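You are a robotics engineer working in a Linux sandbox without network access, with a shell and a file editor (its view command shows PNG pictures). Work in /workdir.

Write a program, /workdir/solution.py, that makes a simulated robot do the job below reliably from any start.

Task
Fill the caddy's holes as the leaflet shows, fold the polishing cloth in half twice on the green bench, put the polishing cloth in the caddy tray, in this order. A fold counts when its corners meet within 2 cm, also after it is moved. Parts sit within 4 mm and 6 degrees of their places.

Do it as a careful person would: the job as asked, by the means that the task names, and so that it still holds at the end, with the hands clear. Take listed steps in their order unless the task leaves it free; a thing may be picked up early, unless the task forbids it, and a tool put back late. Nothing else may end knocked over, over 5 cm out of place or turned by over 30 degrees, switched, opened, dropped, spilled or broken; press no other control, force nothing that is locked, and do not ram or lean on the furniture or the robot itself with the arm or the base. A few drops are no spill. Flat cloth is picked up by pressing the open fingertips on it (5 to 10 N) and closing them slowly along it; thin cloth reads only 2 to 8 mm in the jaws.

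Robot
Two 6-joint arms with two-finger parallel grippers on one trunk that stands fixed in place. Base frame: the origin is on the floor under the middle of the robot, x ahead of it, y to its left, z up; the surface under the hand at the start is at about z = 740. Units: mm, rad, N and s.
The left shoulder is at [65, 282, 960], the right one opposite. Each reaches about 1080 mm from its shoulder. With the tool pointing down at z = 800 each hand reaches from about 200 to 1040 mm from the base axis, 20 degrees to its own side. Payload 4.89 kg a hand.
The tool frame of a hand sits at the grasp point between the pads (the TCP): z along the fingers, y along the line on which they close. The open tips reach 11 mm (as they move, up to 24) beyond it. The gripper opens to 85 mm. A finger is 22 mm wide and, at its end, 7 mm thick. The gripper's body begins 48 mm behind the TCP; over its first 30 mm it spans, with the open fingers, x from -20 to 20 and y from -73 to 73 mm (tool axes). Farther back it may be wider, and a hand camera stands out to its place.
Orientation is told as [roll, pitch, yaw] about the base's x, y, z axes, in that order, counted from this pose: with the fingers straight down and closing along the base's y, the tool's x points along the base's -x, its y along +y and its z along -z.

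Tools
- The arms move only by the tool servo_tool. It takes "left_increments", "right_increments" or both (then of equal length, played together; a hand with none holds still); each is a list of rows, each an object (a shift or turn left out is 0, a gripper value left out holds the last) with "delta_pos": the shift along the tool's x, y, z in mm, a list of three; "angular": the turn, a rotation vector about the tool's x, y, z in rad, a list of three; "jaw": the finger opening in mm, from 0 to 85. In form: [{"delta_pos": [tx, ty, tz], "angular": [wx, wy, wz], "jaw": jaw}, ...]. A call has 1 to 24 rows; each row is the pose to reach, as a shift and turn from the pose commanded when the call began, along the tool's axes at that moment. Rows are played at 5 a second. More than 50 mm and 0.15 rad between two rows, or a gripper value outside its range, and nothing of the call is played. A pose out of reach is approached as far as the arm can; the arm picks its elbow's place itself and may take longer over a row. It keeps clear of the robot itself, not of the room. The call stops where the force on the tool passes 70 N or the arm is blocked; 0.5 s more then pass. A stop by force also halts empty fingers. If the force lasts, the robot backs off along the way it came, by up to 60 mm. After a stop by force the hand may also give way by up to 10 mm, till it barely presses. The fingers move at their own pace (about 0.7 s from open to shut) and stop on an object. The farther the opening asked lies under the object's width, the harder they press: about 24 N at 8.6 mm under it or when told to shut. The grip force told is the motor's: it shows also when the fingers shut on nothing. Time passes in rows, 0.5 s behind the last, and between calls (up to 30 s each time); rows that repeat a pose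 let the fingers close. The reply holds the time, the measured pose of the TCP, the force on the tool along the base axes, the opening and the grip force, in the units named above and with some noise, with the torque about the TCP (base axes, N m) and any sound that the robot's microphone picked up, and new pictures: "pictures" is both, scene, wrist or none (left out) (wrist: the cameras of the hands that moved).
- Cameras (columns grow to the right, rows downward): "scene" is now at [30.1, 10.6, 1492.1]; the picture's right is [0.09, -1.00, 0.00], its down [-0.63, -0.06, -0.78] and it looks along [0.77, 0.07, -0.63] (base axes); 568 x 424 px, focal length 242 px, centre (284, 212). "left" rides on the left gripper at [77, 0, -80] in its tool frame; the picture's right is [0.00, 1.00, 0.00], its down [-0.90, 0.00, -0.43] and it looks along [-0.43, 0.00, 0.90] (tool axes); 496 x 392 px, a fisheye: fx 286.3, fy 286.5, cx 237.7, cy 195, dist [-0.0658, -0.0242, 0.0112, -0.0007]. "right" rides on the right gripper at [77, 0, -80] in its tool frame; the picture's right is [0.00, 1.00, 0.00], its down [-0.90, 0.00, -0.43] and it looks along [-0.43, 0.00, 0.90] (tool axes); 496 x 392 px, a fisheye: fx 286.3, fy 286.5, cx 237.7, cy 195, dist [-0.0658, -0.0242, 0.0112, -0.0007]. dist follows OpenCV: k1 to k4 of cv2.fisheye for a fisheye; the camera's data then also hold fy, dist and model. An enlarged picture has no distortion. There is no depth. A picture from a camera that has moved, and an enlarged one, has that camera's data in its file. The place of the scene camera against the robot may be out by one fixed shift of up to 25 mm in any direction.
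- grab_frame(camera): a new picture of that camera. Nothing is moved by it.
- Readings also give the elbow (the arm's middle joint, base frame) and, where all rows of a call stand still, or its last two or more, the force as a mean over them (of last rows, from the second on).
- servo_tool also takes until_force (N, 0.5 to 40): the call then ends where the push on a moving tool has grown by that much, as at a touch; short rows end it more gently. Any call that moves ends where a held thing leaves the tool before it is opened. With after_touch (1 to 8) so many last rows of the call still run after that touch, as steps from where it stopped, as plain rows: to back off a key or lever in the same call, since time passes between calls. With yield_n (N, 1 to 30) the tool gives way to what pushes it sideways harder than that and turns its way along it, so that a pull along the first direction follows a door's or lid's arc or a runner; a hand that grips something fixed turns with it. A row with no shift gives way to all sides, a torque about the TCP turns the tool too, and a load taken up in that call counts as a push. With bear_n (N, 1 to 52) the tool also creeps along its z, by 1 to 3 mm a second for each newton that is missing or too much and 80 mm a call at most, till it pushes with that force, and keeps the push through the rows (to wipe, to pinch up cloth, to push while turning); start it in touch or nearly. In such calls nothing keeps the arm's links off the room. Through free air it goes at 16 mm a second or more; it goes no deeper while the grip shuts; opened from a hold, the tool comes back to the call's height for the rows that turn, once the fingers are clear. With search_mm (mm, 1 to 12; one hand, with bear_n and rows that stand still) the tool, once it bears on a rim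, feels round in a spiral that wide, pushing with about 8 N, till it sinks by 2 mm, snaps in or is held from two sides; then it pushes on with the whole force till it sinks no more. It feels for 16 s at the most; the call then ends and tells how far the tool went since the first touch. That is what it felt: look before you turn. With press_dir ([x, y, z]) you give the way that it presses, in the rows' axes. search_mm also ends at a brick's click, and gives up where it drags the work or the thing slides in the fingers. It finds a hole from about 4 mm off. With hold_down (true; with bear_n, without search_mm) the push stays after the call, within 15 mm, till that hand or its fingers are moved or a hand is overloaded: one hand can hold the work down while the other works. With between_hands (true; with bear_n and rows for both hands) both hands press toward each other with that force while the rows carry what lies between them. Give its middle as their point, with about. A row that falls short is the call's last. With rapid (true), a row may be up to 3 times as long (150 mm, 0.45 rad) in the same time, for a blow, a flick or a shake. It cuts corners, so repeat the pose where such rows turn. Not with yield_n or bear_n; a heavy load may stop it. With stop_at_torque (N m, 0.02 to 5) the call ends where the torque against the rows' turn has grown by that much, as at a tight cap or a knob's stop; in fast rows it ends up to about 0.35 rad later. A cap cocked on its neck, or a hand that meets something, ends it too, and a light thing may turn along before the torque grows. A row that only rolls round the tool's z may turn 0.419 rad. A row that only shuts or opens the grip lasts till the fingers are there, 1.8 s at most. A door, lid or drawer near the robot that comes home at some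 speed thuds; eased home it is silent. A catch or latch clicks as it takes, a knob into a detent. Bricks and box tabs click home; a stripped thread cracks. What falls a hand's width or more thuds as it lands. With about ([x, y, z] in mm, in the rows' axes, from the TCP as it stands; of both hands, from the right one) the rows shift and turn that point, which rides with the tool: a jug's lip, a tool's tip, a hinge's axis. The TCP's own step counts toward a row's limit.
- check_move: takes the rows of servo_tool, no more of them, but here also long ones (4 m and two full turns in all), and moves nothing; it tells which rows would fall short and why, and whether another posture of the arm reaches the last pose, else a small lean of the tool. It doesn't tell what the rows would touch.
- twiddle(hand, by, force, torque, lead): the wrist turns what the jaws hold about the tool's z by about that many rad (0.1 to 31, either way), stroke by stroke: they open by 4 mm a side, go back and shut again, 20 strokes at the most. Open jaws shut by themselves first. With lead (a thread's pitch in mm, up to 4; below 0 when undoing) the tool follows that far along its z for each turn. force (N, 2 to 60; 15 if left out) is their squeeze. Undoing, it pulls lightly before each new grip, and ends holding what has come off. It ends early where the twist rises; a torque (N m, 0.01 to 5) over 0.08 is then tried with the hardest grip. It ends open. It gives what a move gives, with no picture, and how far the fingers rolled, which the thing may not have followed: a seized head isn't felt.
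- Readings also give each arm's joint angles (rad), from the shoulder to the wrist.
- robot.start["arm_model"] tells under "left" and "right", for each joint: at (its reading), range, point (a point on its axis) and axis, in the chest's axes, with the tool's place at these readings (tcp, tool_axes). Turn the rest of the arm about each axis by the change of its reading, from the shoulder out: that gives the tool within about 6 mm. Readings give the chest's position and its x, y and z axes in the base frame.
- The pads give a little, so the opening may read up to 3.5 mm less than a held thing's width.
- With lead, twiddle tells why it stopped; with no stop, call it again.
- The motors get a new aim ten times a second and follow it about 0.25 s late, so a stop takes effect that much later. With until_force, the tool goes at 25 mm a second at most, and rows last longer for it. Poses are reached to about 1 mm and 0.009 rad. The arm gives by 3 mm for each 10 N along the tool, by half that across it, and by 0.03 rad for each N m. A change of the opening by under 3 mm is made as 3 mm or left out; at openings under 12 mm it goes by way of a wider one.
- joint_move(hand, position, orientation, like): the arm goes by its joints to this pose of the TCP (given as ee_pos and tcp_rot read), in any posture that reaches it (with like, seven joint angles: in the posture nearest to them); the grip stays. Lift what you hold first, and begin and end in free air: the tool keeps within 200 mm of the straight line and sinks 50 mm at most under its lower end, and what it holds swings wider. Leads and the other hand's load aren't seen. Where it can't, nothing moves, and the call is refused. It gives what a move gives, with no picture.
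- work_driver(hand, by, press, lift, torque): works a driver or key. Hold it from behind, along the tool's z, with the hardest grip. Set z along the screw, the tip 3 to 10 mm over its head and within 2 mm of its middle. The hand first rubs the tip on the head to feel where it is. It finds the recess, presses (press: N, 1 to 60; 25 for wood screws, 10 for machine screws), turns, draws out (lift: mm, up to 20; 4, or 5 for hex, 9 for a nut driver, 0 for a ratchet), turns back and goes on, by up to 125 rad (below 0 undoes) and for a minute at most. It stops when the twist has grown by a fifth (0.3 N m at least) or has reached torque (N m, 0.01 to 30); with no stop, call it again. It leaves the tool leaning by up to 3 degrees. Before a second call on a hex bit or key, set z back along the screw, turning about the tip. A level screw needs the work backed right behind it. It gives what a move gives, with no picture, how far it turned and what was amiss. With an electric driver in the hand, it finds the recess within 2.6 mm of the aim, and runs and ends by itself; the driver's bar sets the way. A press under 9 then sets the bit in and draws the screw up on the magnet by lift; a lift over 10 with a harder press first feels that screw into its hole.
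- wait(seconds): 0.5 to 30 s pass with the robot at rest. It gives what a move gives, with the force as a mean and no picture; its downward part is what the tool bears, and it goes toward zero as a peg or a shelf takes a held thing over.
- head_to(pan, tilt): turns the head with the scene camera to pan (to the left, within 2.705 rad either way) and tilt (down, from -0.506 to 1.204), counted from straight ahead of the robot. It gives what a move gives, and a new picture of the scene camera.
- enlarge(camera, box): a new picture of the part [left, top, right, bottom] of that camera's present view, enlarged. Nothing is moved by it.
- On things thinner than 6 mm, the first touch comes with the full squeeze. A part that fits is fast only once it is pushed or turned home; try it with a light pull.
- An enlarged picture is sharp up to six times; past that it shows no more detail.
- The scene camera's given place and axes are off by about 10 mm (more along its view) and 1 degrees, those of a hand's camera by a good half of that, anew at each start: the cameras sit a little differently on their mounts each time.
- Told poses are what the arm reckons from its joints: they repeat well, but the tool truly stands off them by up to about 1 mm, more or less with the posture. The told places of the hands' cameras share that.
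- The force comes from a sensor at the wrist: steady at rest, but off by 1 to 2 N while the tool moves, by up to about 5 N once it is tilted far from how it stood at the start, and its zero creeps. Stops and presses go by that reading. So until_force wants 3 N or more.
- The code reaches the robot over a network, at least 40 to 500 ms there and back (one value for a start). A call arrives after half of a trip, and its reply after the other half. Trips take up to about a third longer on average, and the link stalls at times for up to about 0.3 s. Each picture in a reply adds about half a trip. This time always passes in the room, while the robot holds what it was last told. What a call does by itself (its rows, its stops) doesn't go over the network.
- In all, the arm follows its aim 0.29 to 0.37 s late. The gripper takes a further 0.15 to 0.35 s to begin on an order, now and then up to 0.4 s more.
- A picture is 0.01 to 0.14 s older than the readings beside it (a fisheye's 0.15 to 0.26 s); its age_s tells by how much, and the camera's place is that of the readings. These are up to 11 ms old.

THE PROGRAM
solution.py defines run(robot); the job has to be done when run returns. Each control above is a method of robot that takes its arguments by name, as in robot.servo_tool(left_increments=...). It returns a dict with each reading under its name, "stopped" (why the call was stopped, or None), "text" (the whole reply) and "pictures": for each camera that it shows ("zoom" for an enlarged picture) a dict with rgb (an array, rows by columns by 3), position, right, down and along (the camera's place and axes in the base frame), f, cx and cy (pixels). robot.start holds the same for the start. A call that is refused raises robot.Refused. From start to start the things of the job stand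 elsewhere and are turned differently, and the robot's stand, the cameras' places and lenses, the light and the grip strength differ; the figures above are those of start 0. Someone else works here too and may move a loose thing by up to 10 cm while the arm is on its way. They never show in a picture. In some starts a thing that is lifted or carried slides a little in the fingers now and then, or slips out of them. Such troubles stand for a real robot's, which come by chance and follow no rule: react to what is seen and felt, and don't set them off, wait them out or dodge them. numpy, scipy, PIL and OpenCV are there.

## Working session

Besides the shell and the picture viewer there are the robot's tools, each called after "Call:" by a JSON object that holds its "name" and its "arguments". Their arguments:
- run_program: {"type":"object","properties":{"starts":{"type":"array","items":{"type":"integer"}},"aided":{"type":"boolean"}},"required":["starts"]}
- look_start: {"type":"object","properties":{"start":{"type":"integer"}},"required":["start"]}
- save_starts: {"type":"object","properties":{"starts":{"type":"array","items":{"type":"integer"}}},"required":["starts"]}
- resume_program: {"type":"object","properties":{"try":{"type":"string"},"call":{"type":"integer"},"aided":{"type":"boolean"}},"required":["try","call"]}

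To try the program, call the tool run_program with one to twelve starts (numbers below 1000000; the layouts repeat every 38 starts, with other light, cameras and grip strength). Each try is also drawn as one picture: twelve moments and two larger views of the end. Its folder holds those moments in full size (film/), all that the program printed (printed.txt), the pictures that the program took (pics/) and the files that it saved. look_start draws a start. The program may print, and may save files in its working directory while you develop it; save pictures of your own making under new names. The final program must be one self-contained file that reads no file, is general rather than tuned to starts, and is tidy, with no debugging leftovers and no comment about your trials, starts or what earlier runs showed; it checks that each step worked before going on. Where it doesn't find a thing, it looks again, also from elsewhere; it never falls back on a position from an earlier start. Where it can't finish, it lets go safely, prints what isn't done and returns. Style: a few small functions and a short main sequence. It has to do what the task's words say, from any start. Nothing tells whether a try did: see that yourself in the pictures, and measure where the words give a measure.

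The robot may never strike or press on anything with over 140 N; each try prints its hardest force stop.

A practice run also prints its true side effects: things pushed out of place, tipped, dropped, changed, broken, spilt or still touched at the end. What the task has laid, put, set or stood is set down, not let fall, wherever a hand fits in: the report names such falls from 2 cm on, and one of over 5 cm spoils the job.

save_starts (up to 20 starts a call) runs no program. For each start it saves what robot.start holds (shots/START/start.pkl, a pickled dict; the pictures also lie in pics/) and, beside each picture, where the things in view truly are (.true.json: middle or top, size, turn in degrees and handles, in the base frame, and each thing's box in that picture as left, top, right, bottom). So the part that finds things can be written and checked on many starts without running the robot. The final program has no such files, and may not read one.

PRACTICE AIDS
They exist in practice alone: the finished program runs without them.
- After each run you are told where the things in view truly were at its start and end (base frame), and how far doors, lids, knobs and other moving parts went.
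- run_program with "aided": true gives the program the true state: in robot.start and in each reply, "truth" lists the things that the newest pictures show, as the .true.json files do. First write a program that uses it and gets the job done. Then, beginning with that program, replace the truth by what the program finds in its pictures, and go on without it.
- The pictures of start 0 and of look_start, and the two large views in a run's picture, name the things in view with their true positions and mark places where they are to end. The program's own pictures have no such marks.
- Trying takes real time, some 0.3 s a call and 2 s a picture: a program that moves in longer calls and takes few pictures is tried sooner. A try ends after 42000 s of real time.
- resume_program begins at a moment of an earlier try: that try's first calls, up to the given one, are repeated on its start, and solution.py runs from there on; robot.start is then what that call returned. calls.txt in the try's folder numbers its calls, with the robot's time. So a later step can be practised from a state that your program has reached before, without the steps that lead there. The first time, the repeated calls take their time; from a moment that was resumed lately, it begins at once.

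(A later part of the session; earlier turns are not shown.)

```bash
cd /workdir && cat src/e_rig.py src/d_calib.py src/z_dev.py src/x_base.py src/x1.py
```

```text
# ---------------------------------------------------------------- the arms

def arm_plane(hand, pose):
    """The heading of the plane in which the arm lies, how far the arm is stretched (at most 817)
    and the way from the wrist to the joint before it."""
    wrist = pose.at((0, 0, -242)) - (60, 420 * SIDE[hand], 960)
    azimuth = heading(wrist) + SIDE[hand] * np.arcsin(134 / max(norm(wrist[:2]), 134))
    lateral = turn(azimuth)[:, 1]
    link = -100 * unit(np.cross(pose.R[:, 2], lateral))
    return azimuth, norm(wrist + link + 134 * SIDE[hand] * lateral), link


def angles(hand, pose):
    """Roll, pitch and yaw of a hand; the yaw is the one that the wrist gets to without winding up."""
    roll, pitch, yaw = Rotation.from_matrix(pose.R @ tool(UP).R.T).as_euler("xyz")
    azimuth = arm_plane(hand, pose)[0]
    return np.array([roll, pitch, azimuth + wrap(yaw - azimuth)])


def orientation(roll_pitch_yaw):
    return Rotation.from_euler("xyz", roll_pitch_yaw).as_matrix() @ tool(UP).R


def twist(hand, pose):
    """How far the wrist is turned from its middle."""
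    return abs(wrap(heading(-pose.R[:, 0]) - arm_plane(hand, pose)[0]))


def cramped(hand, pose):
    """Whether the wrist is so near to its shoulder that the arm would meet the trunk."""
    return norm(pose.at((0, 0, -242))[:2] - (60, 420 * SIDE[hand])) < 295


def reaches(hand, pose):
    return arm_plane(hand, pose)[1] < 803 and twist(hand, pose) < 2.7 and not cramped(hand, pose)


def leaned(hand, pose):
    """The pose, leant about the fingertips as little as the arm's reach requires."""
    axis = turn(arm_plane(hand, pose)[0])[:, 1] * (1 if cramped(hand, pose) else -1)
    for lean in np.arange(0, 0.9, 0.03):
        leant = spun(pose, lean, axis, (0, 0, tips(0))).shifted(11 * np.sin(lean) * UP)
        if arm_plane(hand, leant)[1] < 803 and not cramped(hand, leant):
            break
    return leant


def tips(jaw):
    """How far the fingertips reach beyond the TCP."""
    return 24 - 13 * (jaw / 85) ** 3


def body(hand, pose, jaw):
    """A hand with its camera and wrist, taken as a few balls: (centres, radii)."""
    end = tips(jaw)
    balls = np.array([(0, 0, -242, 56), (0, 0, -242, 54), (0, 0, -170, 45), (0, 0, -115, 42), (0, 0, -72, 24),
                      (86, 0, -98, 34)]
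                     + [(x, side * y, z, r) for side in (-1, 1) for x, y, z, r in (
                         (-6, jaw / 2 + 4, end - 5, 5), (6, jaw / 2 + 4, end - 5, 5),
                         (0, jaw / 2 + 9, end - 25, 12), (0, jaw / 2 + 16, end - 50, 18), (0, 48, -66, 22))])
    centres = pose.at(balls[:, :3])
    centres[0] += arm_plane(hand, pose)[2]
    return centres, balls[:, 3]


def clearance(hand, pose, jaw, points):
    """The least gap between a hand and the points."""
    centres, radii = body(hand, pose, jaw)
    return (norm(centres[:, None] - points, axis=2).min(1) - radii).min()


def apart(poses, jaw):
    """The least gap between the two hands or, as seen from above, between a wrist and the other arm."""
    (a, radii), (b, _) = (body(hand, poses[hand], jaw) for hand in HANDS)
    arms = np.r_[np.linspace(a[1], (65, 282, 0), 16) - b[1], np.linspace(b[1], (65, -282, 0), 16) - a[1]]
    return min((norm(a[:, None] - b, axis=2) - radii - radii[:, None]).min(), norm(arms[:, :2], axis=1).min() - 110)


def steps(routes, step):
    """The hands' poses at short, common steps along their routes."""
    stops = np.array([[np.r_[pose.p, angles(hand, pose)] for pose in route]
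                      for hand, route in routes.items()]).swapaxes(0, 1)
    path = []
    for a, b in zip(stops, stops[1:]):
        count = max(norm((b - a)[:, :3], axis=1).max() / step, np.abs(b - a)[:, 3:].sum(1).max() / 0.14)
        path += list(np.linspace(a, b, int(count) + 2)[1:])
    return [{hand: Pose(q[:3], orientation(q[3:])) for hand, q in zip(routes, stop)} for stop in path]


def row(base, pose, jaw):
    change = relative(base, pose)
    return {"delta_pos": change.p.tolist(), "angular": Rotation.from_matrix(change.R).as_rotvec().tolist(),
            **({} if jaw is None else {"jaw": float(jaw)})}


class Rig:
    """The robot, with its latest readings."""

    def __init__(self, robot):
        self.robot, self.now = robot, dict(robot.start)
        self.mounts = {hand: np.zeros(6) for hand in HANDS}
        self.grips = {}

    def call(self, control, **arguments):
        try:
            reply = getattr(self.robot, control)(**arguments)
        except self.robot.Refused as refusal:
            raise Trouble(f"the robot refused: {refusal}") from refusal
        self.now.update(reply)
        return reply

    def pose(self, hand):
        return Pose(np.array(self.now[hand + "_ee_pos"], float), orientation(self.now[hand + "_tcp_rot"]))

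    def poses(self):
        return {hand: self.pose(hand) for hand in HANDS}

    def width(self, hand):
        return self.now[hand + "_grip_width"]

    def wrench(self, hand):
        return np.array([self.now[hand + "_wrist_force"], self.now[hand + "_moment"]]) * [[1], [1000]]

    def holds(self, hand):
        """Whether the jaws press on a thing or are kept ajar by cloth."""
        return self.width(hand) > 0.2 and (self.width(hand) < 9 or self.now[hand + "_gripper_force"] > 5)

    def rows(self, rows, **options):
        return self.call("servo_tool", **{hand + "_increments": rows[hand] for hand in rows}, **options)

    def jaws(self, hands, openings, **options):
        self.rows({hand: [{"jaw": float(w)} for w in openings] for hand in hands}, **options)

    def can_move(self, routes):
        rows = {hand + "_increments": [row(self.pose(hand), pose, None) for pose in routes[hand]] for hand in routes}
        return "fall short" not in self.call("check_move", **rows)["text"]

    def move(self, routes, step=45, jaw=None, **options):
        """Takes the hands in step through their lists of poses. Tells whether a touch ended the move."""
        loaded = [hand for hand in routes if jaw is None and self.holds(hand)]
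        bases = self.poses()
        path = steps({hand: [bases[hand], *route] for hand, route in routes.items()}, step)
        while path:
            leg = path[:24]
            rows = {hand: [row(bases[hand], stop[hand], jaw) for stop in leg] for hand in routes}
            stopped = self.rows(rows, **options)["stopped"]
            if not stopped:
                bases, path = leg[-1], path[24:]
            elif "left the tool" in stopped and all(map(self.holds, loaded)):  # loose cloth has slid off a finger
                bases = self.poses()
                done = np.argmin([sum(norm(stop[hand].p - bases[hand].p) for hand in routes) for stop in leg])
                path = path[max(done, 1):]
            elif "until_force" in options:
                return True
            else:
                raise Trouble(stopped)
        return False

    def rise(self, hands, by, step=30):
        self.move({hand: [self.pose(hand).shifted(by * UP)] for hand in hands}, step)

    def views(self, hands):
        """Pictures from these hands' cameras, taken once they are at rest."""
        pictures = self.rows({hand: [{}] for hand in hands}, pictures="wrist")["pictures"]
        return [View(pictures[hand], self.mounts[hand]) for hand in hands]

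    def view(self, hand):
        return self.views([hand])[0]


def parked(hand):
    return tool((540, 520 * SIDE[hand], 1120))


def approach(rig, poses, jaw=85):
    """Brings open hands down to these poses from above; a hand that has none gets out of the way."""
    routes = {hand: [parked(hand)] * 2 for hand in HANDS}
    for hand, pose in poses.items():
        here = rig.pose(hand).p
        above = pose.shifted(0.25 * (here - pose.p))
        routes[hand] = [Pose(xyz(above.p, max(above.p[2], BENCH + 190)), pose.R), pose]
    rig.move(routes, jaw=jaw)


# ---------------------------------------------------------------- the hand cameras' mounts

def landmarks(view):
    """Small marks on and near the bench: their places, lines of sight and descriptors."""
    centre, cells, cell = view.cast(view.eye + 600 * view.axes[2] - 350 * UP, BENCH), 410, 0.8
    clear = np.zeros(view.rgb.shape[:2], np.uint8)  # of the lens's rim and of the fingers
    clear[8:235, 40:-50] = clear[235:360, 175:325] = 1
    gray = cv2.cvtColor(view.plan(centre, cells, cell), cv2.COLOR_RGB2GRAY)
    sift = cv2.SIFT_create(nfeatures=1500, contrastThreshold=0.008, enable_precise_upscale=True)
    found = {k.pt: k.size for k in sift.detect(gray, view.plan(centre, cells, cell, clear))}
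    marks, looks = sift.compute(gray, [cv2.KeyPoint(*at, size, 0) for at, size in found.items() if size < 14])
    places = np.array([centre + xyz((np.array(k.pt[::-1]) - cells) * cell) for k in marks])
    return places, unit((places - view.eye) @ view.axes.T), looks


def same_marks(a, b):
    """The lines of sight of those landmarks that two pictures share."""
    unlike = (a[2] ** 2).sum(1)[:, None] + (b[2] ** 2).sum(1) - 2 * a[2] @ b[2].T
    unlike[norm(a[0][:, None] - b[0], axis=2) > 40] = 1e9
    partner = unlike.argmin(1)
    first, second = np.partition(unlike, 1, axis=1)[:, :2].T
    sure = (first < 0.55 * second) & (first < 250 ** 2)
    sure &= unlike.argmin(0)[partner] == np.arange(len(partner))
    return zip(a[1][sure], b[1][partner[sure]])


def fit_mounts(shots):
    """The mounts that make the shots (hand, picture) agree, and how many marks then do."""
    marks = [landmarks(View(picture)) for _, picture in shots]
    pairs = [(i, j, *rays) for i, j in itertools.combinations(range(len(shots)), 2)
             for rays in same_marks(marks[i], marks[j])]
    i, j, rays_i, rays_j = map(np.array, zip(*pairs))

    def gaps(mounts):
        """How far the two sights of each mark pass each other, and their parallax at the bench."""
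        views = [View(picture, mounts.reshape(2, 6)[HANDS.index(hand)]) for hand, picture in shots]
        eyes, axes = np.array([v.eye for v in views]), np.array([v.axes for v in views])
        a, b = np.einsum("ni,nij->nj", rays_i, axes[i]), np.einsum("ni,nij->nj", rays_j, axes[j])
        gap = (eyes[i] + a * (BENCH - eyes[i, 2:]) / a[:, 2:]
               - eyes[j] - b * (BENCH - eyes[j, 2:]) / b[:, 2:])
        across = unit(np.cross(a, eyes[j] - eyes[i]) * (1, 1, 0))
        return (gap * across).sum(1), np.cross(gap, across)[:, 2]

    usual, mounts = np.tile([5, 5, 5, 0.01, 0.01, 0.01], 2), np.zeros(12)
    for scale, flat in ((4, 0), (1.5, 0), (0.6, 1)):
        def misfit(m):
            return np.r_[(np.array(gaps(m)).T * (1, flat)).ravel(), 0.3 * m / usual]
        mounts = least_squares(misfit, mounts, loss="cauchy", f_scale=scale, x_scale=usual).x
    return dict(zip(HANDS, mounts.reshape(2, 6))), int((np.abs(gaps(mounts)[0]) < 1).sum())


def calibrate(rig):
    """Finds how the hand cameras really sit, from views of the bench out of several poses."""
    for aside in (0, 50):
        shots = []
        for x, y, z, yaw, pitch in ((720, 230, 1130, 0, 0), (740, 260, 960, 1.4, 0), (780, 230, 940, 0, 0.35),
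                                    (740, 200, 960, -1.4, 0), (640, 230, 930, 0, -0.35)):
            rig.move({hand: [tool((x - aside, side * (y + aside), z), side * yaw, pitch)]
                      for hand, side in SIDE.items()}, jaw=85)
            shots += [(hand, view.picture) for hand, view in zip(HANDS, rig.views(HANDS))]
        rig.mounts, agreeing = fit_mounts(shots)
        if agreeing > 300:
            return
    raise Trouble("the hand cameras' pictures do not agree")


import time as _time, pickle as _pickle, builtins as _b, traceback as _tb
np.set_printoptions(precision=1,suppress=True,linewidth=200)
_log=open('log.txt','w')
def LOG(*a):
    _b.print(*[round(float(x),2) if isinstance(x,(float,np.floating)) else x for x in a],file=_log,flush=True)
def print(*a):
    LOG('PRINT',*a)
TRUTH={}
class _Spy:
    def __init__(s,robot):
        s._r=robot;s.start=robot.start;s.Refused=robot.Refused;s.n=0;s.t0=_time.time();s.last={}
        s.see(robot.start)
    def see(s,r):
        for t in r.get('truth') or []:
            TRUTH[t['name']]=t
            if 'centre' not in t: continue
            if 'own_corners' in t:
                d=(np.array(t['own_corners']).astype(int).tolist(),t['lies_open'],t['top_z'])
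            else: d=(t['centre'],t.get('yaw'),t.get('tilt'))
            if s.last.get(t['name'])!=d: LOG('      TRUE',t['name'],*d)
            s.last[t['name']]=d
    def __getattr__(s,name):
        def f(**k):
            try: r=getattr(s._r,name)(**k)
            except s.Refused as e:
                LOG('REFUSED',name,e);raise
            s.n+=1
            hs=[h for h in HANDS if h+'_increments' in k and name!='check_move']
            o={a:b for a,b in k.items() if 'increments' not in a and a!='press_dir'}
            extra=[l for l in r['text'].split('\n') if not l.startswith(('left_','right_','chest','head','time_s','left joints','right joints','truth')) and 'has an f' not in l]
            LOG(f"  #{s.n} {name[:5]} t={r.get('time_s')}/{_time.time()-s.t0:.0f}",*[f"{h[0].upper()}{len(k[h+'_increments'])} {r[h+'_ee_pos']} {np.degrees(r[h+'_tcp_rot']).round().astype(int)} F{r[h+'_wrist_force']} w{r[h+'_grip_width']} g{r[h+'_gripper_force']:.0f}".replace(', ',' ') for h in hs],o or '',*[e.replace('the force on the tool changed by as much as was asked','touch').replace("; the commanded pose now lies on the row's line, as far along as the tool got",'')[:230] for e in extra])
            s.see(r)
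            return r
        return f
_run=run
def run(robot):
    spy=_SC['spy']=_Spy(robot)
    try: _run(spy)
    except Exception: LOG('CRASH',_tb.format_exc());_b.print('CRASH',_tb.format_exc()[-70:])
    _b.print('real',round(_time.time()-spy.t0))
_fit_mounts=fit_mounts
def fit_mounts(shots):
    r=_fit_mounts(shots);LOG('mounts',r);_pickle.dump(r[0],open('mounts.pkl','wb'));return r
_SC={}
def ZOOM(rig,P,half=250):
    if 'c' not in _SC: _SC['c']=View(rig.call('grab_frame',camera='scene')['pictures']['scene'])
    c=_SC['c'];P=np.array(P,float);u,v=c.pixels(P);r=half*c.picture['f']/((P-c.eye)@c.axes[2])
    im=rig.call('enlarge',camera='scene',box=[int(max(0,u-r*1.33)),int(max(0,v-r)),int(min(568,u+r*1.33)),int(min(424,v+r))])['pictures']['zoom']['rgb']
    cv2.imwrite(f'my_{rig.robot.n:04d}z.jpg',im[...,::-1])
_sheet_in=sheet_in
def sheet_in(view,centre,*a):
    _SC['v']=view,centre;return _sheet_in(view,centre,*a)
def _mark(view,c,N,cell,corners):
    im=view.plan(c,N,cell)[::-1,::-1,::-1].copy()
    px=lambda p:(int(N-(p[1]-c[1])/cell),int(N-(p[0]-c[0])/cell))
    for k in corners:
        cv2.line(im,px(k.p),px(k.p-20*cell*k.inward),(255,255,255),2);cv2.putText(im,f'{k.doubt:.0f}',px(k.p+cell*(-24*k.inward+(-6,10,0))),0,0.7,(255,255,255),2)
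    t=TRUTH.get('polishing cloth')
    if t:
        for i,p in enumerate(t['own_corners']): cv2.circle(im,px(p),3,(0,0,255),-1);cv2.putText(im,str(i),px(np.array(p)+0.15*(c-p)),0,0.7,(0,0,200),2)
    return im
def SHEET(rig,sheet):
    view,centre=_SC['v'];c=xyz((sheet.outline.min(0)+sheet.outline.max(0))/2,centre[2]);N=260
    im=_mark(view,c,N,1.0,[k for k in sheet.corners if k.doubt<95])
    cv2.putText(im,f'{sheet.cover:.2f}',(5,N*2-72),0,0.8,(255,255,255),2)
    cv2.imwrite(f'my_{rig.robot.n:04d}s.jpg',im[65:-65])
    LOG('SHEET',sheet.cover,*[f'({k.p[0]:.0f},{k.p[1]:.0f}) d{k.doubt:.0f}' for k in sheet.corners if k.doubt<95])
def CLOSE(point,near):
    view=_SC['v'][0]
    _SC['k']=_SC.get('k',0)+1
    cv2.imwrite(f'my_{_SC["spy"].n:04d}_{_SC["k"]:02d}c.jpg',_mark(view,xyz(point,742),160,0.4,near)[40:-40])
    t=TRUTH.get('polishing cloth')
    LOG('CLOSE',point[:2],*[f'({k.p[0]:.0f},{k.p[1]:.0f}) d{k.doubt:.0f} off{np.sort(norm((np.array(t["own_corners"])-k.p)[:,:2],axis=1))[:2].round() if t else 0}' for k in near])
def TIPS(rig,h):
    im=rig.call('enlarge',camera=h,box=[128,150,348,315])['pictures']['zoom']['rgb']
    cv2.imwrite(f'my_{rig.robot.n:04d}t.jpg',im[...,::-1])
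def PEER(rig,site,frame,length):
    sheet,frame=see_folded(rig,site,'left',frame,length)
    cs={'left':frame} if length<1 else {'right':frame,'left':Pose(frame.at((0,frame.local(sheet.outline)[:,1].max(),0)),frame.R@turn(-np.pi/2))}
    hover(rig,{h:[leaned(h,behind(corner_of(c),-55,z)) for z in (120,35)] for h,c in cs.items()},jaw=85)
    for (h,c),v in zip(cs.items(),rig.views(list(cs))):
        u,w=v.pixels(c.at((20,20,0)))
        pic=rig.call('enlarge',camera=h,box=[int(max(0,u-100)),int(max(0,w-75)),int(min(496,u+100)),int(min(392,w+75))])['pictures']['zoom']
        cv2.imwrite(f'my_{rig.robot.n:04d}p.jpg',pic['rgb'][...,::-1])
        _pickle.dump((pic,v.picture,rig.mounts[h],tuple(c),length,h,TRUTH.get('polishing cloth')),open(f'peer_{rig.robot.n:04d}.pkl','wb'))
def _traced(name):
    f=globals()[name]
    def g(*a,**k):
        LOG('ENTER',name,*[getattr(x,'__name__',x) for x in a if isinstance(x,str) or callable(x)])
        r=f(*a,**k);LOG('EXIT',name);return r
    globals()[name]=g
for _n in 'pinch_up lay_by_two lay_by_one fold stow slide_out clamp smooth slide_edge_out swivel'.split(): _traced(_n)

_fold=fold
def fold(rig,site,frame,width,*a):
    fr=_fold(rig,site,frame,width,*a);t=TRUTH.get('polishing cloth')
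    if t: LOG('FOLDED',width,fr.local(np.array(t['own_corners'],float)).round().astype(int).tolist())
    return fr
def own():
    return np.array(TRUTH['polishing cloth']['own_corners'],float)
def inward(C,k):
    return unit((unit(C[(k+1)%4]-C[k])+unit(C[k-1]-C[k]))*(1,1,0))
def hz(rig,h,P,half):
    c=rig.view(h);P=np.array(P,float);u,v=c.pixels(P);r=half*c.picture['f']/norm(P-c.eye)
    im=rig.call('enlarge',camera=h,box=[int(max(0,u-r*1.33)),int(max(0,v-r)),int(min(496,u+r*1.33)),int(min(392,v+r))])['pictures']['zoom']['rgb']
    cv2.imwrite(f'my_{rig.robot.n:04d}h.jpg',im[...,::-1])
def hv(rig,hs=HANDS):
    for h,v in zip(hs,rig.views(hs)): cv2.imwrite(f'my_{rig.robot.n:04d}{h[0]}.jpg',v.rgb[110:380,60:420,::-1])
def tr(f,*a,**k):
    try: return f(*a,**k)
    except Trouble as t: LOG('TROUBLE',t)
def mounts(rig,run):
    rig.mounts=_pickle.load(open(f'/workdir/runs/{run}/mounts.pkl','rb'))
def resumed(robot,run):
    rig=Rig(robot);rig.call('wait',seconds=0.5);mounts(rig,run)
    a,b=_pickle.load(open(f'/workdir/runs/{run}/site.pkl','rb'))
    return rig,Site(a[0]-9*(run<"039"),*a[1:]),Pose(*b)
def knowing(caddy):
    return {CADDY.name:caddy,**{p.name:hole(p,caddy) for p in PARTS}}
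def tipzoom(rig,h):
    im=rig.call('enlarge',camera=h,box=[158,150,318,270])['pictures']['zoom']['rgb']
    cv2.imwrite(f'my_{rig.robot.n:04d}h.jpg',im[...,::-1])
def scrape(rig,hand,point,inward,depth=22,opening=40,tilt=0.0,bear=7,pics=False):
    s=min((1,-1),key=lambda s:twist(hand,tool(point,heading(inward)-s*np.pi/2)))
    pose=tool(xyz(point+(depth-opening/2)*inward,BENCH+6+tips(opening)),heading(inward)-s*np.pi/2)
    pose=spun(pose,tilt,np.cross(inward,UP),(0,0,tips(opening)))
    rig.move({hand:[pose.shifted(30*UP)]},20,jaw=opening)
    rig.move({hand:[pose]},5,until_force=6)
    rig.rows({hand:[{}]*5},bear_n=bear)
    for ws in ([np.arange(opening-4,11,-4.),[8,4,0,0,0,0]] if pics else [list(np.arange(opening-4,3,-4.))+[0]*4]):
        w0=rig.width(hand)
        rig.rows({hand:[{'jaw':float(w),'delta_pos':((w0-w)/2*inward@pose.R).tolist()} for w in ws]},bear_n=bear)
        if pics: tipzoom(rig,hand)
def BEND(rig,site):
    tips_={h:rig.pose(h).at(TIP) for h in HANDS}
    way={h:[rig.pose(h).shifted((60,0,110)),slanted(h,tips_[h]+(220,0,260),0,1.5),slanted(h,tips_[h]+(220,0,320),0,1.9),slanted(h,tips_[h]+(150,0,250),0,0.3)] for h in HANDS}
    rig.move({h:w[:3] for h,w in way.items()},35)
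    ZOOM(rig,(tips_['left']+tips_['right'])/2+(220,0,250),200);[TIPS(rig,h) for h in HANDS]
    rig.move({h:w[3:] for h,w in way.items()},35)
def run(robot):
    rig,site,caddy=resumed(robot,'100_start80')
    C=own();_b.print(C.tolist());near=sorted(np.argsort(C[:,0])[:2],key=lambda i:-C[i,1])
    frame=frame_of({h:Corner(C[i],0) for h,i in zip(HANDS,near)})
    fr=tr(fold,rig,site,frame,CLOTH,13)
    _b.print(near,fr.local(own()).round().tolist())
```

```bash
cd /workdir && cat src/f_parts.py
```

```text
# ---------------------------------------------------------------- surveying the bench

MAP, MAP_CELLS, MAP_CELL = np.array([800.0, 0.0, BENCH]), 140, 5.0
MAP_POINTS = MAP + np.dstack([*np.mgrid[-MAP_CELLS:MAP_CELLS + 1, -MAP_CELLS:MAP_CELLS + 1],
                              np.zeros((2 * MAP_CELLS + 1,) * 2)]) * MAP_CELL
LOOKOUTS = ((720, 220, 1200), (800, 150, 1060), (760, 430, 1100), (600, 160, 1080))
FOUND = 0.62  # the least fit of a thing that is really there

Scene = namedtuple("Scene", "places bare cloth")


def colours(plan, least=0.32):
    """Masks of the bare bench and of yellow. The bench's own colour is the reference for both."""
    red, green, blue = np.moveaxis(np.log(cv2.GaussianBlur(plan, None, 0.7) + np.float32(8)), 2, 0)
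    lit = plan.max(2) > 45
    greenness, yellowness = green - red, green - blue
    bench = lit & (greenness > np.percentile(greenness[lit], 92) - 0.12)
    greenness, yellowness = (c - np.median(c[bench]) for c in (greenness, yellowness))
    return lit & (greenness > -0.17) & (np.abs(yellowness) < 0.2), lit & (yellowness > least) & (greenness < -0.2)


def tidy(mask, size):
    """The mask without gaps and specks under this size."""
    kernel = np.ones((size, size), np.uint8)
    closed = cv2.morphologyEx(mask.astype(np.uint8), cv2.MORPH_CLOSE, kernel)
    return cv2.morphologyEx(closed, cv2.MORPH_OPEN, kernel)


def hole(part, caddy):
    return Pose(caddy.at((part.hole, RACK, FLOOR)), caddy.R)


def fallen_stances(part, tilts=(90,), floor=0.0):
    """The ways in which a part may lie with these tilts in degrees, with its middle over the origin."""
    middle = max(points[:, 2].max() for points, _ in part.shape) / 2 * UP
    turns = [turn(np.radians(tilt), axis) for tilt in tilts for axis in ((0, 1, 0), (1, 0, 0))[:2 if part.period else 1]]
    return [Pose(xyz(-R @ middle, floor - foot(part.shape, Pose(BENCH * UP, R))), R) for R in turns]


def find(views, thing, last):
    """A thing's pose on the bench, or None. It is first sought where it was last seen."""
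    def attempts():
        if last is not None and foot(thing.shape, last) < 2:
            yield best_fit(refine(view, thing, last, (3, 1.5)) for view in views)
        yield best_fit(search(view, thing, view.eye + (150, 0, 0), 260) for view in views)
        if thing is not CADDY:
            yield best_fit(search(view, thing, view.eye + (150, 0, 0), 260, fallen_stances(thing))
                           for view in views)

    fit, pose = next((attempt for attempt in attempts() if attempt[0] > FOUND), (0, None))
    if pose and fit < 0.92 and thing.period == np.pi:  # a block looks much alike on each of its faces
        middle = pose.at(thing.shape[0][0].mean(0))
        pose = best_fit(search(view, thing, middle, 0, [STANDING, *fallen_stances(thing)]) for view in views)[1]
    return pose


def locate(views, part, caddy, last):
    """A part's pose in its hole or on the bench, or None. If it was felt to go in, a poorer sight will do."""
    place = hole(part, caddy)
    showing = [(np.maximum(points, (-np.inf, -np.inf, RIM - FLOOR)), colour) for points, colour in part.shape]
    fit, pose = best_fit(match(view, showing, place, 12, 1.5, ground) for view in views for ground in (WOOD, GREEN))
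    fit *= norm(pose.p - place.p) < 7
    if fit > 0.45 and last is not None and norm(last.p - place.p) < 15:
        return place
    pose = find(views, part, last)
    return place if fit > 0.58 and (pose is None or norm(pose.p - place.p) < 15) else pose


def find_on_caddy(views, part, caddy):
    """The pose of a part that has fallen onto the caddy, or None."""
    stances = fallen_stances(part, (0, 20, 40, 65, 90, 120, 150, 180)[:5 if part.period else 8], FLOOR)
    nearest = sorted(views, key=lambda view: norm((view.eye - caddy.p)[:2]))[:3]
    fit, pose = best_fit(search(view, part, caddy.p, 130, stances) for view in nearest)
    return pose if fit > 0.55 else None


def survey(rig, known, wanted):
    """Looks over the bench, from further places if need be, till the caddy and the wanted parts are found."""
    places, seen = {}, []
    for x, y, z in LOOKOUTS:
        rig.move({hand: [tool((x, side * y, z))] for hand, side in SIDE.items()}, jaw=85)
        seen += (views := rig.views(HANDS))
        if not (caddy := places.get(CADDY.name) or find(views, CADDY, known.get(CADDY.name))):
            continue
        places[CADDY.name] = caddy
        for part in PARTS:
            if pose := (places.get(part.name) or locate(views, part, caddy, known.get(part.name))
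                        or (x, y, z) == LOOKOUTS[-1] and find_on_caddy(seen, part, caddy)):
                places[part.name] = pose
        if all(part.name in places for part in wanted):
            known.update(places)
            bare, yellow = np.any([colours(view.plan(MAP, MAP_CELLS, MAP_CELL)) for view in seen], 0)
            return Scene(places, tidy(bare, 3), tidy(yellow & ~bare, 3))
    raise Trouble("not found: " + ", ".join(t.name for t in (CADDY, *wanted) if t.name not in places))


def is_seated(scene, part):
    return norm(scene.places[part.name].p - hole(part, scene.places[CADDY.name]).p) < 1


# ---------------------------------------------------------------- planning a part's move

Grasp = namedtuple("Grasp", "pose width cost")  # the pose is the hand's, in the part's frame
Plan = namedtuple("Plan", "cost hand grasp source target")


def skin(thing):
    """Points all over a thing."""
    if thing is CADDY:
        return np.array([(x, y, RIM) for x in range(-110, 111, 10) for y in range(-150, 151, 10)
                         if abs(x) > 100 or not -145 < y < 65])
    rims = [np.split(points, 2) if np.ptp(points[:, 2]) else (points, np.roll(points, 1, 0))
            for points, _ in thing.shape]
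    return np.vstack([np.linspace(a, b, 4)[:, ::len(a) // 12 or 1].reshape(-1, 3) for a, b in rims])


def obstacles(scene, but=None):
    """Points on the cloth, the caddy and the parts."""
    heap = MAP_POINTS[::3, ::3][scene.cloth[::3, ::3] > 0] + 30 * UP
    if but is not None:
        heap = heap[norm(heap - scene.places[but.name].p, axis=1) > 60]
    return np.vstack([heap] + [scene.places[thing.name].at(skin(thing)) for thing in (CADDY, *PARTS)
                               if thing is not but and thing.name in scene.places])


def grasps(part, pose):
    """Ways to hold a part: leaning helps the reach, and lets a fallen part be stood up."""
    sides = [(0, part.width)] + ([(np.pi / 2, 36)] if part.period else [])
    leans = (0, 4, 10, 20, 30, 40) if upright(pose) else (20, 35, 45, 60, 75, 90, 120, 140)
    for (yaw, width), lean in itertools.product(sides, np.union1d(leans, np.negative(leans))):
        for back in (0,) if upright(pose) else (0, 8, 17):
            hand = tool((0, 0, part.grip * (1 if upright(pose) else 0.75)), yaw, np.radians(lean))
            yield Grasp(Pose(hand.at((0, 0, -back)), hand.R), width, abs(lean) / 4 + back / 2)


def best_stance(hand, part, pose, grasp, jaw, points):
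    """Of a part's like-looking poses, the one at which this grasp suits the arm best: (cost, pose)."""
    options, floor = [(np.inf, pose)], BENCH + foot(part.shape, pose)
    for angle in np.arange(0, 2 * np.pi, part.period or (np.pi / 12 if upright(pose) else np.pi)):
        stance = Pose(pose.p, pose.R @ turn(angle))
        held = joined(stance, grasp.pose)
        if held.R[2, 2] < -0.45 and abs(held.R[2, 1]) < 0.1 and reaches(hand, held.shifted(70 * UP)):
            centres, radii = body(hand, held, jaw)
            gap = min(clearance(hand, held, jaw, points), 4 * ((centres[:, 2] - radii).min() - floor))
            options.append((2 * twist(hand, held) ** 2 + max(14 - gap, 0) + 20 * max(1 - gap, 0), stance))
    return min(options, key=lambda option: option[0])


def relay_spot(scene, part):
    """A bare place that both hands reach, where a part can be stood and taken up afresh."""
    own = norm(MAP_POINTS - scene.places[part.name].p, axis=2) < 45
    room = cv2.distanceTransform(scene.bare | own, cv2.DIST_L2, 5) * MAP_CELL
    far = np.hypot(MAP_POINTS[..., 0] - 60, np.abs(MAP_POINTS[..., 1]) + 420)
    merit = np.minimum(room, 85) - 0.5 * np.maximum(far - 870, 0) - 0.02 * np.abs(far - 800)
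    return MAP_POINTS[np.unravel_index(merit.argmax(), merit.shape)]


def plan_move(scene, part, target, into_hole):
    """The cheapest way for either hand to take the part to the target."""
    points, source, plans = obstacles(scene, part), scene.places[part.name], []
    for hand, grasp in itertools.product(HANDS, grasps(part, source)):
        if into_hole and (grasp.width != part.width or grasp.cost > 5):
            continue
        take, start = best_stance(hand, part, source, grasp, min(grasp.width + 24, 85), points)
        put, end = best_stance(hand, part, target, grasp, grasp.width + 10, points) if take < np.inf else (0, None)
        plans.append(Plan(take + put + grasp.cost, hand, grasp, start, end))
    return min(plans, key=lambda plan: plan.cost, default=Plan(np.inf, *[None] * 4))


def plan_relay(scene, part):
    """The best way to stand the part on a bare place or, if it has fallen awkwardly, to lay it there."""
    stances = [STANDING] + ([] if upright(scene.places[part.name]) else fallen_stances(part))
    plans = [plan_move(scene, part, target, False) for target in placings(part, relay_spot(scene, part), stances, 45)]
    plan = min(plans, key=lambda plan: plan.cost + (0 if plan.target and upright(plan.target) else 60))
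    if plan.cost == np.inf:
        raise Trouble(f"the {part.name} is out of reach")
    return plan


# ---------------------------------------------------------------- moving a part

def highest(hand, pose, z):
    """The pose raised towards z, as far as the arm reaches."""
    while pose.p[2] < z and reaches(hand, pose.shifted(5 * UP)):
        pose = pose.shifted(5 * UP)
    return pose


def sight(rig, hand, part, pose):
    """The part's pose from close by."""
    fit, pose = refine(rig.view(hand), part, pose, (3, 1))
    if fit < 0.45:
        raise Trouble(f"the {part.name} is not where it was")
    return pose


def pick(rig, part, plan):
    """Closes the hand on the part and gives the part's pose in the hand's frame."""
    hand, grasp = plan.hand, plan.grasp
    approach(rig, {hand: highest(hand, joined(plan.source, grasp.pose), BENCH + 155)})
    pose = sight(rig, hand, part, plan.source)
    rig.move({hand: [joined(pose, grasp.pose).shifted(65 * UP)]}, jaw=min(grasp.width + 24, 85))
    pose = sight(rig, hand, part, pose)
    held = joined(pose, grasp.pose)
    if rig.move({hand: [held.shifted(60 * UP), held]}, 10, until_force=6):
        raise Trouble(f"the hand met something on its way down to the {part.name}")
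    view = rig.view(hand)
    if view.eye[2] > pose.at(skin(part))[:, 2].max() + 25:
        fit, closer = refine(view, part, pose, (1.5, 0.6))
        LOG('closer',fit,closer.p-pose.p)
        pose = closer if fit > 0.45 else pose
        rig.move({hand: [joined(pose, grasp.pose)]})
    rig.jaws([hand], [grasp.width + 8, grasp.width + 3, grasp.width - 2, grasp.width - 12])
    if abs(rig.width(hand) + 1 - grasp.width) > 4:
        raise Trouble(f"the {part.name} is not in the jaws")
    inside = relative(rig.pose(hand), pose)
    squared = turn(-heading((inside.R @ grasp.pose.R)[:, 0])) if part.period else np.eye(3)
    return Pose(inside.p * (1, 0, 1), squared @ inside.R)  # the jaws centre it and square it up


def holding(target, inside):
    """The hand's pose that puts a held part at the target."""
    R = target.R @ inside.R.T
    return Pose(target.p - R @ inside.p, R)


def carry(rig, scene, part, plan, inside, goal):
    """Takes the held part over to the goal, no higher than what is in the way requires."""
    hand, points = plan.hand, obstacles(scene, part)
    start, end = rig.pose(hand), holding(goal, inside)
    way = np.linspace(start.p, end.p, 30)
    near = norm(points[:, None, :2] - way[:, :2], axis=2).min(1)
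    top = max(points[near < 60, 2].max(initial=BENCH), points[near < 115, 2].max(initial=BENCH) - 60)
    z = max(top + part.grip + 16, end.p[2])
    over = [highest(hand, pose, z) for pose in (start, end)]
    rig.move({hand: [over[0]]}, 20)
    rig.move({hand: [over[1], end]}, 35)
    if abs(rig.width(hand) + 1 - plan.grasp.width) > 4:
        raise Trouble(f"the {part.name} has slipped from the jaws")


def let_go(rig, hand, width):
    rig.jaws([hand], [width + 3, min(width + 12, 85)])
    rig.move({hand: [highest(hand, rig.pose(hand), BENCH + 165)]}, 25)


def lower(rig, hand, part, seat):
    """Lowers the held part gently towards its seat. If it then rests on the rim, gives the side on which it does.
    Only the block is rubbed about to find its hole: a round part would tip in the jaws."""
    rig.move({hand: [seat.shifted(z * UP) for z in (31, 30)]}, 10)
    rig.move({hand: [seat.shifted(29 * UP)] * 6})
    free = rig.wrench(hand)
    rig.move({hand: [seat.shifted(-4 * UP)]}, 2, until_force=4)
    LOG('depth',rig.pose(hand).p-seat.p)
    rubbing = {"search_mm": 4} if part.period and rig.pose(hand).p[2] > seat.p[2] + 19 else {}
    rig.rows({hand: [{}] * 14}, bear_n=6, press_dir=(-UP @ seat.R).tolist(), **rubbing)
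    LOG('searched',rig.pose(hand).p-seat.p)
    if rig.pose(hand).p[2] < seat.p[2] + 12:  # it may have slid in the jaws
        return None
    force, moment = rig.wrench(hand) - free
    return unit(xyz(np.cross(UP, moment) + (BENCH + RIM - rig.pose(hand).p[2]) * force))


def insert(rig, scene, part, plan, inside):
    """Lines the held part up with its hole and feels it in. Tells whether it stands on the hole's floor."""
    hand, caddy = plan.hand, scene.places[CADDY.name]
    fit, closer = refine(rig.view(hand), CADDY, caddy, (1.2, 0.7))
    LOG('caddy fit',fit,closer.p,np.degrees(heading(closer.R[:,0])))
    if fit < 0.2:
        return False
    seat = holding(joined(closer if fit > 0.45 else caddy, relative(caddy, plan.target)), inside)
    for _ in range(3 if part.period else 8):
        if (side := lower(rig, hand, part, seat)) is None:
            return True
        seat = seat.shifted(-1.5 * side)
        rig.rise([hand], seat.p[2] + 36 - rig.pose(hand).p[2], 10)
    return False


def move_part(rig, scene, part):
    """Puts the part in its hole. If no hand can do that in one go, or the part is askew, it is stood on the
    bench in between. Gives its new pose."""
    plan = plan_move(scene, part, hole(part, scene.places[CADDY.name]), True)
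    direct = plan.cost < 60 and upright(plan.source) and foot(part.shape, plan.source) < 2
    plan = plan if direct else plan_relay(scene, part)
    LOG('plan',part.name,direct,plan.cost,plan.hand,plan.grasp.cost,plan.source.p,plan.target.p)
    inside, hand, target = pick(rig, part, plan), plan.hand, plan.target
    carry(rig, scene, part, plan, inside, target.shifted((36 if direct else 14) * UP))
    if direct and not insert(rig, scene, part, plan, inside):
        direct, target = False, plan.source
        carry(rig, scene, part, plan, inside, target.shifted(14 * UP))
    if not direct:
        rig.move({hand: [holding(target.shifted(-10 * UP), inside)]}, 2, until_force=4)
    let_go(rig, hand, plan.grasp.width)
    return target


def withdraw(rig):
    """Sets down whatever the hands hold and lifts them clear."""
    for hand in HANDS:
        if rig.holds(hand):
            here = rig.pose(hand)
            rig.move({hand: [Pose(xyz(here.p, BENCH + 20), here.R)]}, 4, until_force=4)
        let_go(rig, hand, min(rig.width(hand) + 3, 82))


def fill_caddy(rig, known):
    for _ in range(6 * len(PARTS)):
        scene = survey(rig, known, PARTS)
        left = [part for part in PARTS if not is_seated(scene, part)]
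        if not left:
            return scene
        try:
            known[left[0].name] = move_part(rig, scene, left[0])
        except Trouble as trouble:
            print(f"Trying again: {trouble}")
            withdraw(rig)
    raise Trouble(f"the {left[0].name} is not in its hole")
```

```bash
cd /workdir && cat dev/curl.py && python3 dev/curl.py 100 && cat dev/layers.py && python3 dev/layers.py 100 && ls runs | tail -30
```

```text
# curl.py RUN...: heights of the corners on the open cloth (R, far R, far L, L), after fold 1, fold 2 and at the end; pinch history
import sys,glob,re,ast,numpy as np
for run in sys.argv[1:]:
  for f in sorted(glob.glob(f'/workdir/runs/{run}_start*/log.txt'),key=lambda f:int(f.split('start')[1].split('/')[0])):
    T=None;S={};hist=['']*4;style='t';O=[None,None]
    for l in open(f):
        if m:=re.match(r'      TRUE polishing cloth (\[\[.*\]\])',l): T=np.array(ast.literal_eval(m[1]),float)
        if l.startswith('ENTER pinch_up'): style=l.split()[3][0]
        if "'bear_n': 7" in l:
            P=np.array(re.search(r' [LR]\d+ \[([^\]]*)\]',l)[1].split(),float);d=np.linalg.norm(T[:,:2]-P[:2],axis=1)
            if d.min()<(60 if style=='h' else 24): hist[d.argmin()]+=style
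        if l.startswith('ENTER fold'): O=T
        if l.startswith('EXIT clamp'): P=T
        if m:=re.match(r'FOLDED (\S+) (.*)',l):
            c=np.array(ast.literal_eval(m[2]),float)
            if float(m[1])>200:
                held=list(np.argsort(P[:,0])[:2]);free=[i for i in range(4) if i not in held]
                held.sort(key=lambda i:c[i,1]);free.sort(key=lambda i:c[i,1]);order=[held[0],free[0],free[1],held[1]];S['f1']=c[order];S['open']=O[order]-740
            else: S['f2']=c[order]
        if l.startswith('EXIT stow'): S['end']=T[order]-746
    if 'end' not in S: continue
    e=S['end'];g=max(np.linalg.norm(p-q) for p in e for q in e)
    print(f.split('/')[3].replace('_start',':').ljust(7),*['%3d%3d%3d%3d  |'%tuple(S[k][:,2]) for k in ('open','f1','f2','end')],round(g),[hist[i] for i in order])
100:76    1  2  2  1  |   3  1  1  1  |  11 10  7  8  |   8  9  7  9  | 10 ['t', 'h', 'h', 't']
100:78    9  1 21  1  |  15 11  1 13  |  11  9  3  3  |  12 13  8  9  | 14 ['', 'tt', 'ttt', 'tttttt']
100:79    1  3  5  1  |   5  4  1  2  |   6  5  5  4  |  10  9  6  5  | 10 ['', '', 't', '']
100:80   14  1  1 19  |  16  5  1 10  |  17  7  3  1  |  17 13  7  1  | 21 ['tt', '', '', 'tt']
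100:81    1 10 16  1  |   6  4  1  3  |   6  5  5  1  |   6  7  6  1  | 13 ['t', 't', 'ttt', '']
100:83    8  5 16  1  |  13  4  1 10  |  13  7  5  3  |  13  9  7  2  | 20 ['', 'ttt', 'ttt', 't']
100:84    1  1  5  1  |   3  1  2  3  |   3  2  1  1  |   4  2  1  1  | 8 ['tttt', 'h', 'ttttth', 't']
100:85    1  2 11  6  |   1  1  1  3  |   5  2  2  1  |   7  5  2  1  | 9 ['t', 'h', 'h', 'tt']
100:87    1  7 27  1  |   5  4  1  6  |   8  8  5  3  |  11 12  7  1  | 17 ['t', 't', 't', 't']
100:88   16 14 21 10  |  14  1  1  2  |  17 10  9  3  |  17 12  8  2  | 23 ['h', 'ttt', 'tt', 'tht']
# layers.py RUN...: top, 2nd, 3rd layer's corner relative to the bottom one: after fold 2 (x into the cloth, y outward, z) and in the tray (u inward, v, z)
import sys,glob,re,ast,numpy as np
A=[];B=[]
for run in sys.argv[1:]:
  for f in sorted(glob.glob(f'/workdir/runs/{run}_start*/log.txt'),key=lambda f:int(f.split('start')[1].split('/')[0])):
    T=None;S={};cad=52
    for l in open(f):
        if m:=re.match(r'      TRUE polishing caddy \[.*\] (\S+)',l): cad=float(m[1])
        if m:=re.match(r'      TRUE polishing cloth (\[\[.*\]\])',l): T=np.array(ast.literal_eval(m[1]),float)
        if l.startswith('ENTER fold'): P=None
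        if l.startswith('EXIT clamp'): P=T
        if m:=re.match(r'FOLDED (\S+) (.*)',l):
            c=np.array(ast.literal_eval(m[2]),float)
            if float(m[1])>200:
                held=list(np.argsort(P[:,0])[:2]);free=[i for i in range(4) if i not in held]
                held.sort(key=lambda i:c[i,1]);free.sort(key=lambda i:c[i,1]);order=[held[0],free[0],free[1],held[1]];S['f1']=c[order]
            else: S['f2']=c[order]
        if l.startswith('TRAY'): w=re.sub(r'np.float64|[(),]','',l).split()[1:];ang=np.radians(float(w[1])+float(w[2])+cad)
        if l.startswith('EXIT stow'): S['end']=T[order]@np.array([[np.cos(ang),-np.sin(ang),0],[np.sin(ang),np.cos(ang),0],[0,0,1]])
    if 'end' not in S: continue
    a=S['f2'][:3]-S['f2'][3];b=S['end'][:3]-S['end'][3];e=S['end'];g=max(np.linalg.norm(p-q) for p in e for q in e)
    fm=lambda a:' |'.join('%4d%4d%4d'%tuple(p) for p in a.round())
    print(f.split('/')[3].replace('_start',':').ljust(7),fm(a),'  ||',fm(b),' ',round(g))
    if g<30: A.append(a);B.append(b)
print('median ',fm(np.median(A,0)),'  ||',fm(np.median(B,0)));np.save('/workdir/view/ends.npy',B)
100:76     5   2   3 |  -1   0   2 |   4   0  -1   ||   10   4  -1 |   4  -3   0 |   6  -1  -2   10
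100:78    -9  -8   8 |  -5  -5   6 |  -3  -3   0   ||    1 -14   3 |  -2 -13   4 |   2  -3  -1   14
100:79     4  13   2 |   5   9   1 |   2   9   1   ||    3   8   5 |   5   8   4 |  -4   6   1   10
100:80     6   7  16 |  -2   1   6 |  -1   7   2   ||   -8  12  16 | -10   2  12 | -16   5   6   21
100:81     4  -2   5 |  -5   1   4 |   3   6   4   ||   12   3   5 |   2  -4   6 |   1   3   5   13
100:83     1  -9  10 |  -4  -1   4 |  -3   0   2   ||   15  -6  11 |   2  -5   7 |   1  -4   5   20
100:84    -4   0   2 |  -4   3   1 |  -7   1   0   ||    4  -6   3 |   1  -4   1 |  -2  -5   0   8
100:85    -1   0   4 |  -2  -2   1 |   0  -3   1   ||    6  -2   6 |   4  -5   4 |   6  -5   1   9
100:87     1  -4   5 |  -5   0   5 |  -2  -1   2   ||   13  -2  10 |   2  -3  11 |   2  -1   6   17
100:88    10   0  14 |  -2   1   7 |   2   3   6   ||   17   6  15 |   6  -2  10 |   2   2   6   23
median     2   0   5 |  -3   0   4 |   0   0   2   ||    8   1   6 |   2  -3   5 |   1  -1   3
088_start71
089_start1
090_start10
091_start20
091_start21
091_start31
091_start44
091_start51
091_start54
091_start66
091_start71
092_start20
093_start54
094_start20
095_start20
096_start20
097_start20
098_start71
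099_start71
100_start76
100_start78
100_start79
100_start80
100_start81
100_start83
100_start84
100_start85
100_start87
100_start88
101_start80
```

```bash
cd /workdir && python3 dev/story.py 100 | cut -c1-400 | head -80; cat dev/pick.py; cat lg.sh
```

```text
76: 
   SITE#136(528,-63) s.17 l0 one s.52 r? s.44 r1 sp255 s.75 L3 R2 s.83 n(285,29,11) F#204 n(287,12,0) (reach#225) n(281,11,2) n(282,3,0) fold<7 2> s.5 s.5 slide<8 3> F#250 n(143,3,6) n(137,12,13) n(140,0,6) fold<6> s.26 s.25 slide<7> stow<10> s.24 STOWED#318:82.
78: 
   SITE#92(528,99) s.16 l2w32 l2 one s.42 r0w36 r0 s.38 r1x r1w8 sp255 s.34 l0w26 l0 sp254 s.77 n(239,30,38) SWIVEL s.81 r? one s.44 l0w31 l0 s.42 l1w9 sp254 s.78 n(292,10,0) F#228 n(292,2,22) n(284,6,0) n(282,0,0) fold<13 7> s.5 s.5 slide<9 3> F#278 n(140,28,0) n(137,28,24) n(144,0,3) fold<15> s.25 s.26 slide<17> stow<14> s.24 STOWED#349:93.
79: [#76 the cork block is not in the jaws] 
   SITE#104(529,-90) s.19 l0 one s.36 r? s.78 n(296,0,8) F#141 n(293,25,0) n(284,21,33) n(286,4,0) fold<10 6> s.49 s.49 slide<10 6> F#187 n(147,0,11) n(136,27,36) n(130,0,6) fold<14> s.26 s.26 slide<13> stow<10> s.24 STOWED#254:78.
80: 
   SITE#106(527,-90) s.18 l0 one s.43 r? s.42 r1 sp255 s.68 l? s.48 r0 s.35 l1 sp254 s.8 n(293,17,0) F#203 n(291,0,0) n(274,30,17) [#232 the cloth's edge does not lie flat] 
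   SITE#242(527,-90) s.98 n(292,30,12) F#249 n(290,12,13) n(289,7,32) n(292,0,0) fold<21 14> s.51 s.5 slide<14 22> F#295 n(142,0,11) n(144,8,14) n(142,10,3) fold<18> s.26 s.26 slide<32> stow<21> s.24 STOWED#362:84.
81: 
   SITE#106(528,-90) s.27 l3w3 one s.47 r1 s.46 r0 sp253 s.41 l1 l1 s.78 n(294,8,0) F#180 n(292,0,28) n(286,2,1) n(286,0,0) fold<3 6> s.5 s.5 slide<2 5> F#226 n(145,0,2) n(140,0,3) n(138,0,20) fold<9> s.26 s.26 slide<9> stow<13> s.24 STOWED#293:82.
83: [#75 stopped in row 9 (right hand): the held th] [#143 the beeswax jar is not where it was] 
   SITE#205(526,-40) s.15 l0 one s.33 r2w37 r2w23 r2 s.35 l1w35 l1 l1 s.91 n(290,31,0) F#266 n(288,17,0) (reach#287) n(291,0,0) n(290,0,0) fold<11 13> s.5 s.5 slide<4 13> F#312 n(143,0,7) n(142,0,14) n(144,9,6) fold<14> s.26 s.26 slide<17> stow<20> s.24 STOWED#380:84.
84: [#58 the beeswax jar is not in the jaws] [#88 stopped in row 7 (right hand): the held th] 
   SITE#150(527,-86) s.16 l0 one s.25 r?x r? [#177 stopped in row 15 (right hand): the held t] one 
   SITE#189(527,-86) s.28 l2w33 l2 one s.34 r? s.26 r?w11 s.19 r0 s.2 l2 s.2 r0 s.2 l2w30 l2 s.33 r3 sp254 s.47 l0 sp254 s.73 SWIVEL s.83 L2 R1w3 s.8 n(290,4,32) F#357 n(290,0,7) n(287,0,4) n(288,0,7) fold<3 3> s.5 s.5 slide<3 1> F#403 n(140,25,0) n(140,0,12) n(139,0,0) fold<6> s.26 s.26 slide<7> stow<8> s.24 STOWED#470:88.
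85: 
   SITE#106(577,-90) s.27 l0w34 l0 one s.43 r? s.52 r1 sp254 s.7 L3 R2 s.83 n(289,22,18) F#180 n(290,12,5) n(286,8,23) n(285,4,3) fold<3 2> s.5 s.5 slide<3 2> F#225 n(144,12,8) n(143,11,13) n(142,8,6) fold<4> s.26 s.25 slide<6> stow<9> s.23 STOWED#291:83.
87: 
   SITE#91(526,-85) s.19 l0 one s.32 r2 s.39 l1x l3 s.88 n(289,27,23) F#144 n(290,11,12) (reach#165) n(290,0,0) n(289,0,0) fold<6 4> s.51 s.5 slide<5 5> F#190 n(143,0,0) n(142,0,25) n(141,20,2) fold<7> s.26 s.25 slide<9> stow<17> s.23 STOWED#257:85.
88: [#20 stopped in row 5 (left hand): the held thi] (thud#54) [#54 stopped in row 4 (left hand): the held thi] 
   SITE#135(577,105) s.18 l2w32 l2 one s.39 r? s.46 one s.41 r? [#176 stopped in row 24 (right hand): the held t] one 
   SITE#188(577,104) s.39 l0 one s.39 r? s.34 one s.34 r?x r?x r?w3 s.41 l3 sp216 s.75 L0 R1 s.86 n(289,0,4) F#298 n(289,0,0) (reach#319) [#322 the fingers have missed the cloth] 
   SITE#328(576,104) s.84 l0 one s.35 r2 s.35 l3 sp254 s.8 n(291,28,0) F#384 (reach#385) n(285,13,33) (reach#405) n(288,1,1) n(289,0,0) fold<7 15> s.5 s.49 slide<7 14> F#430 n(144,7,1) n(139,6,7) n(139,7,5) fold<17> s.25 s.25 slide<19> stow<23> s.24 STOWED#498:88.
# pick.py run cols height start:lo-hi ... : montage of my pictures whose call numbers lie in the ranges
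import sys,glob,cv2,numpy as np,os
run,cols,H=sys.argv[1],int(sys.argv[2]),int(sys.argv[3]);W=H*4//3;rows=[]
for a in sys.argv[4:]:
    s,r=a.split(':');lo,hi=map(int,r.split('-'));ims=[]
    for f in sorted(glob.glob(f'/workdir/runs/{run}_start{s}/my_*{os.environ.get("K","")}.jpg')):
        n=int(f.split('my_')[1][:4])
        if lo<=n<=hi:
            im=cv2.resize(cv2.imread(f),(W,H),interpolation=cv2.INTER_AREA);cv2.putText(im,f'{s}#{n}',(3,14),0,0.5,(255,255,255),1);ims.append(im)
    if not os.environ.get('PACK'): ims+=[np.zeros((H,W,3),np.uint8)]*(-len(ims)%cols)
    rows+=ims
rows+=[np.zeros((H,W,3),np.uint8)]*(-len(rows)%cols)
cv2.imwrite('/workdir/view/a.png',np.vstack([np.hstack(rows[i:i+cols]) for i in range(0,len(rows),cols)]))
#!/bin/bash
# lg.sh run_start from to : compact log
awk -v a=$2 -v b=$3 '/^  #/{n=substr($1,2)+0} n>=a&&n<=b' /workdir/runs/$1/log.txt | grep -v -e 'TRUE [^p]' -e 'TRUE polishing caddy' -e enlar -e grab_ -e "'pictures'" -e ENTER -e EXIT | sed -E 's/      TRUE polishing cloth/   T/; s/servo t=[0-9.]+\/[0-9]+ //; s/([0-9]{2,})\.[0-9]+/\1/g; s/, /,/g; s/np.float64//g; /until|bear/!s/ F\[[^]]*\]//g; s/\[ *-?[01] +-?[01] +(-?[0-9]+)\]/a\1/g; s/ g[0-9]+//g; s/\]\] .*/]]/; s/\],\[/ | /g; s/\[\[|\]\]//g' | cut -c1-170 | uniq
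```

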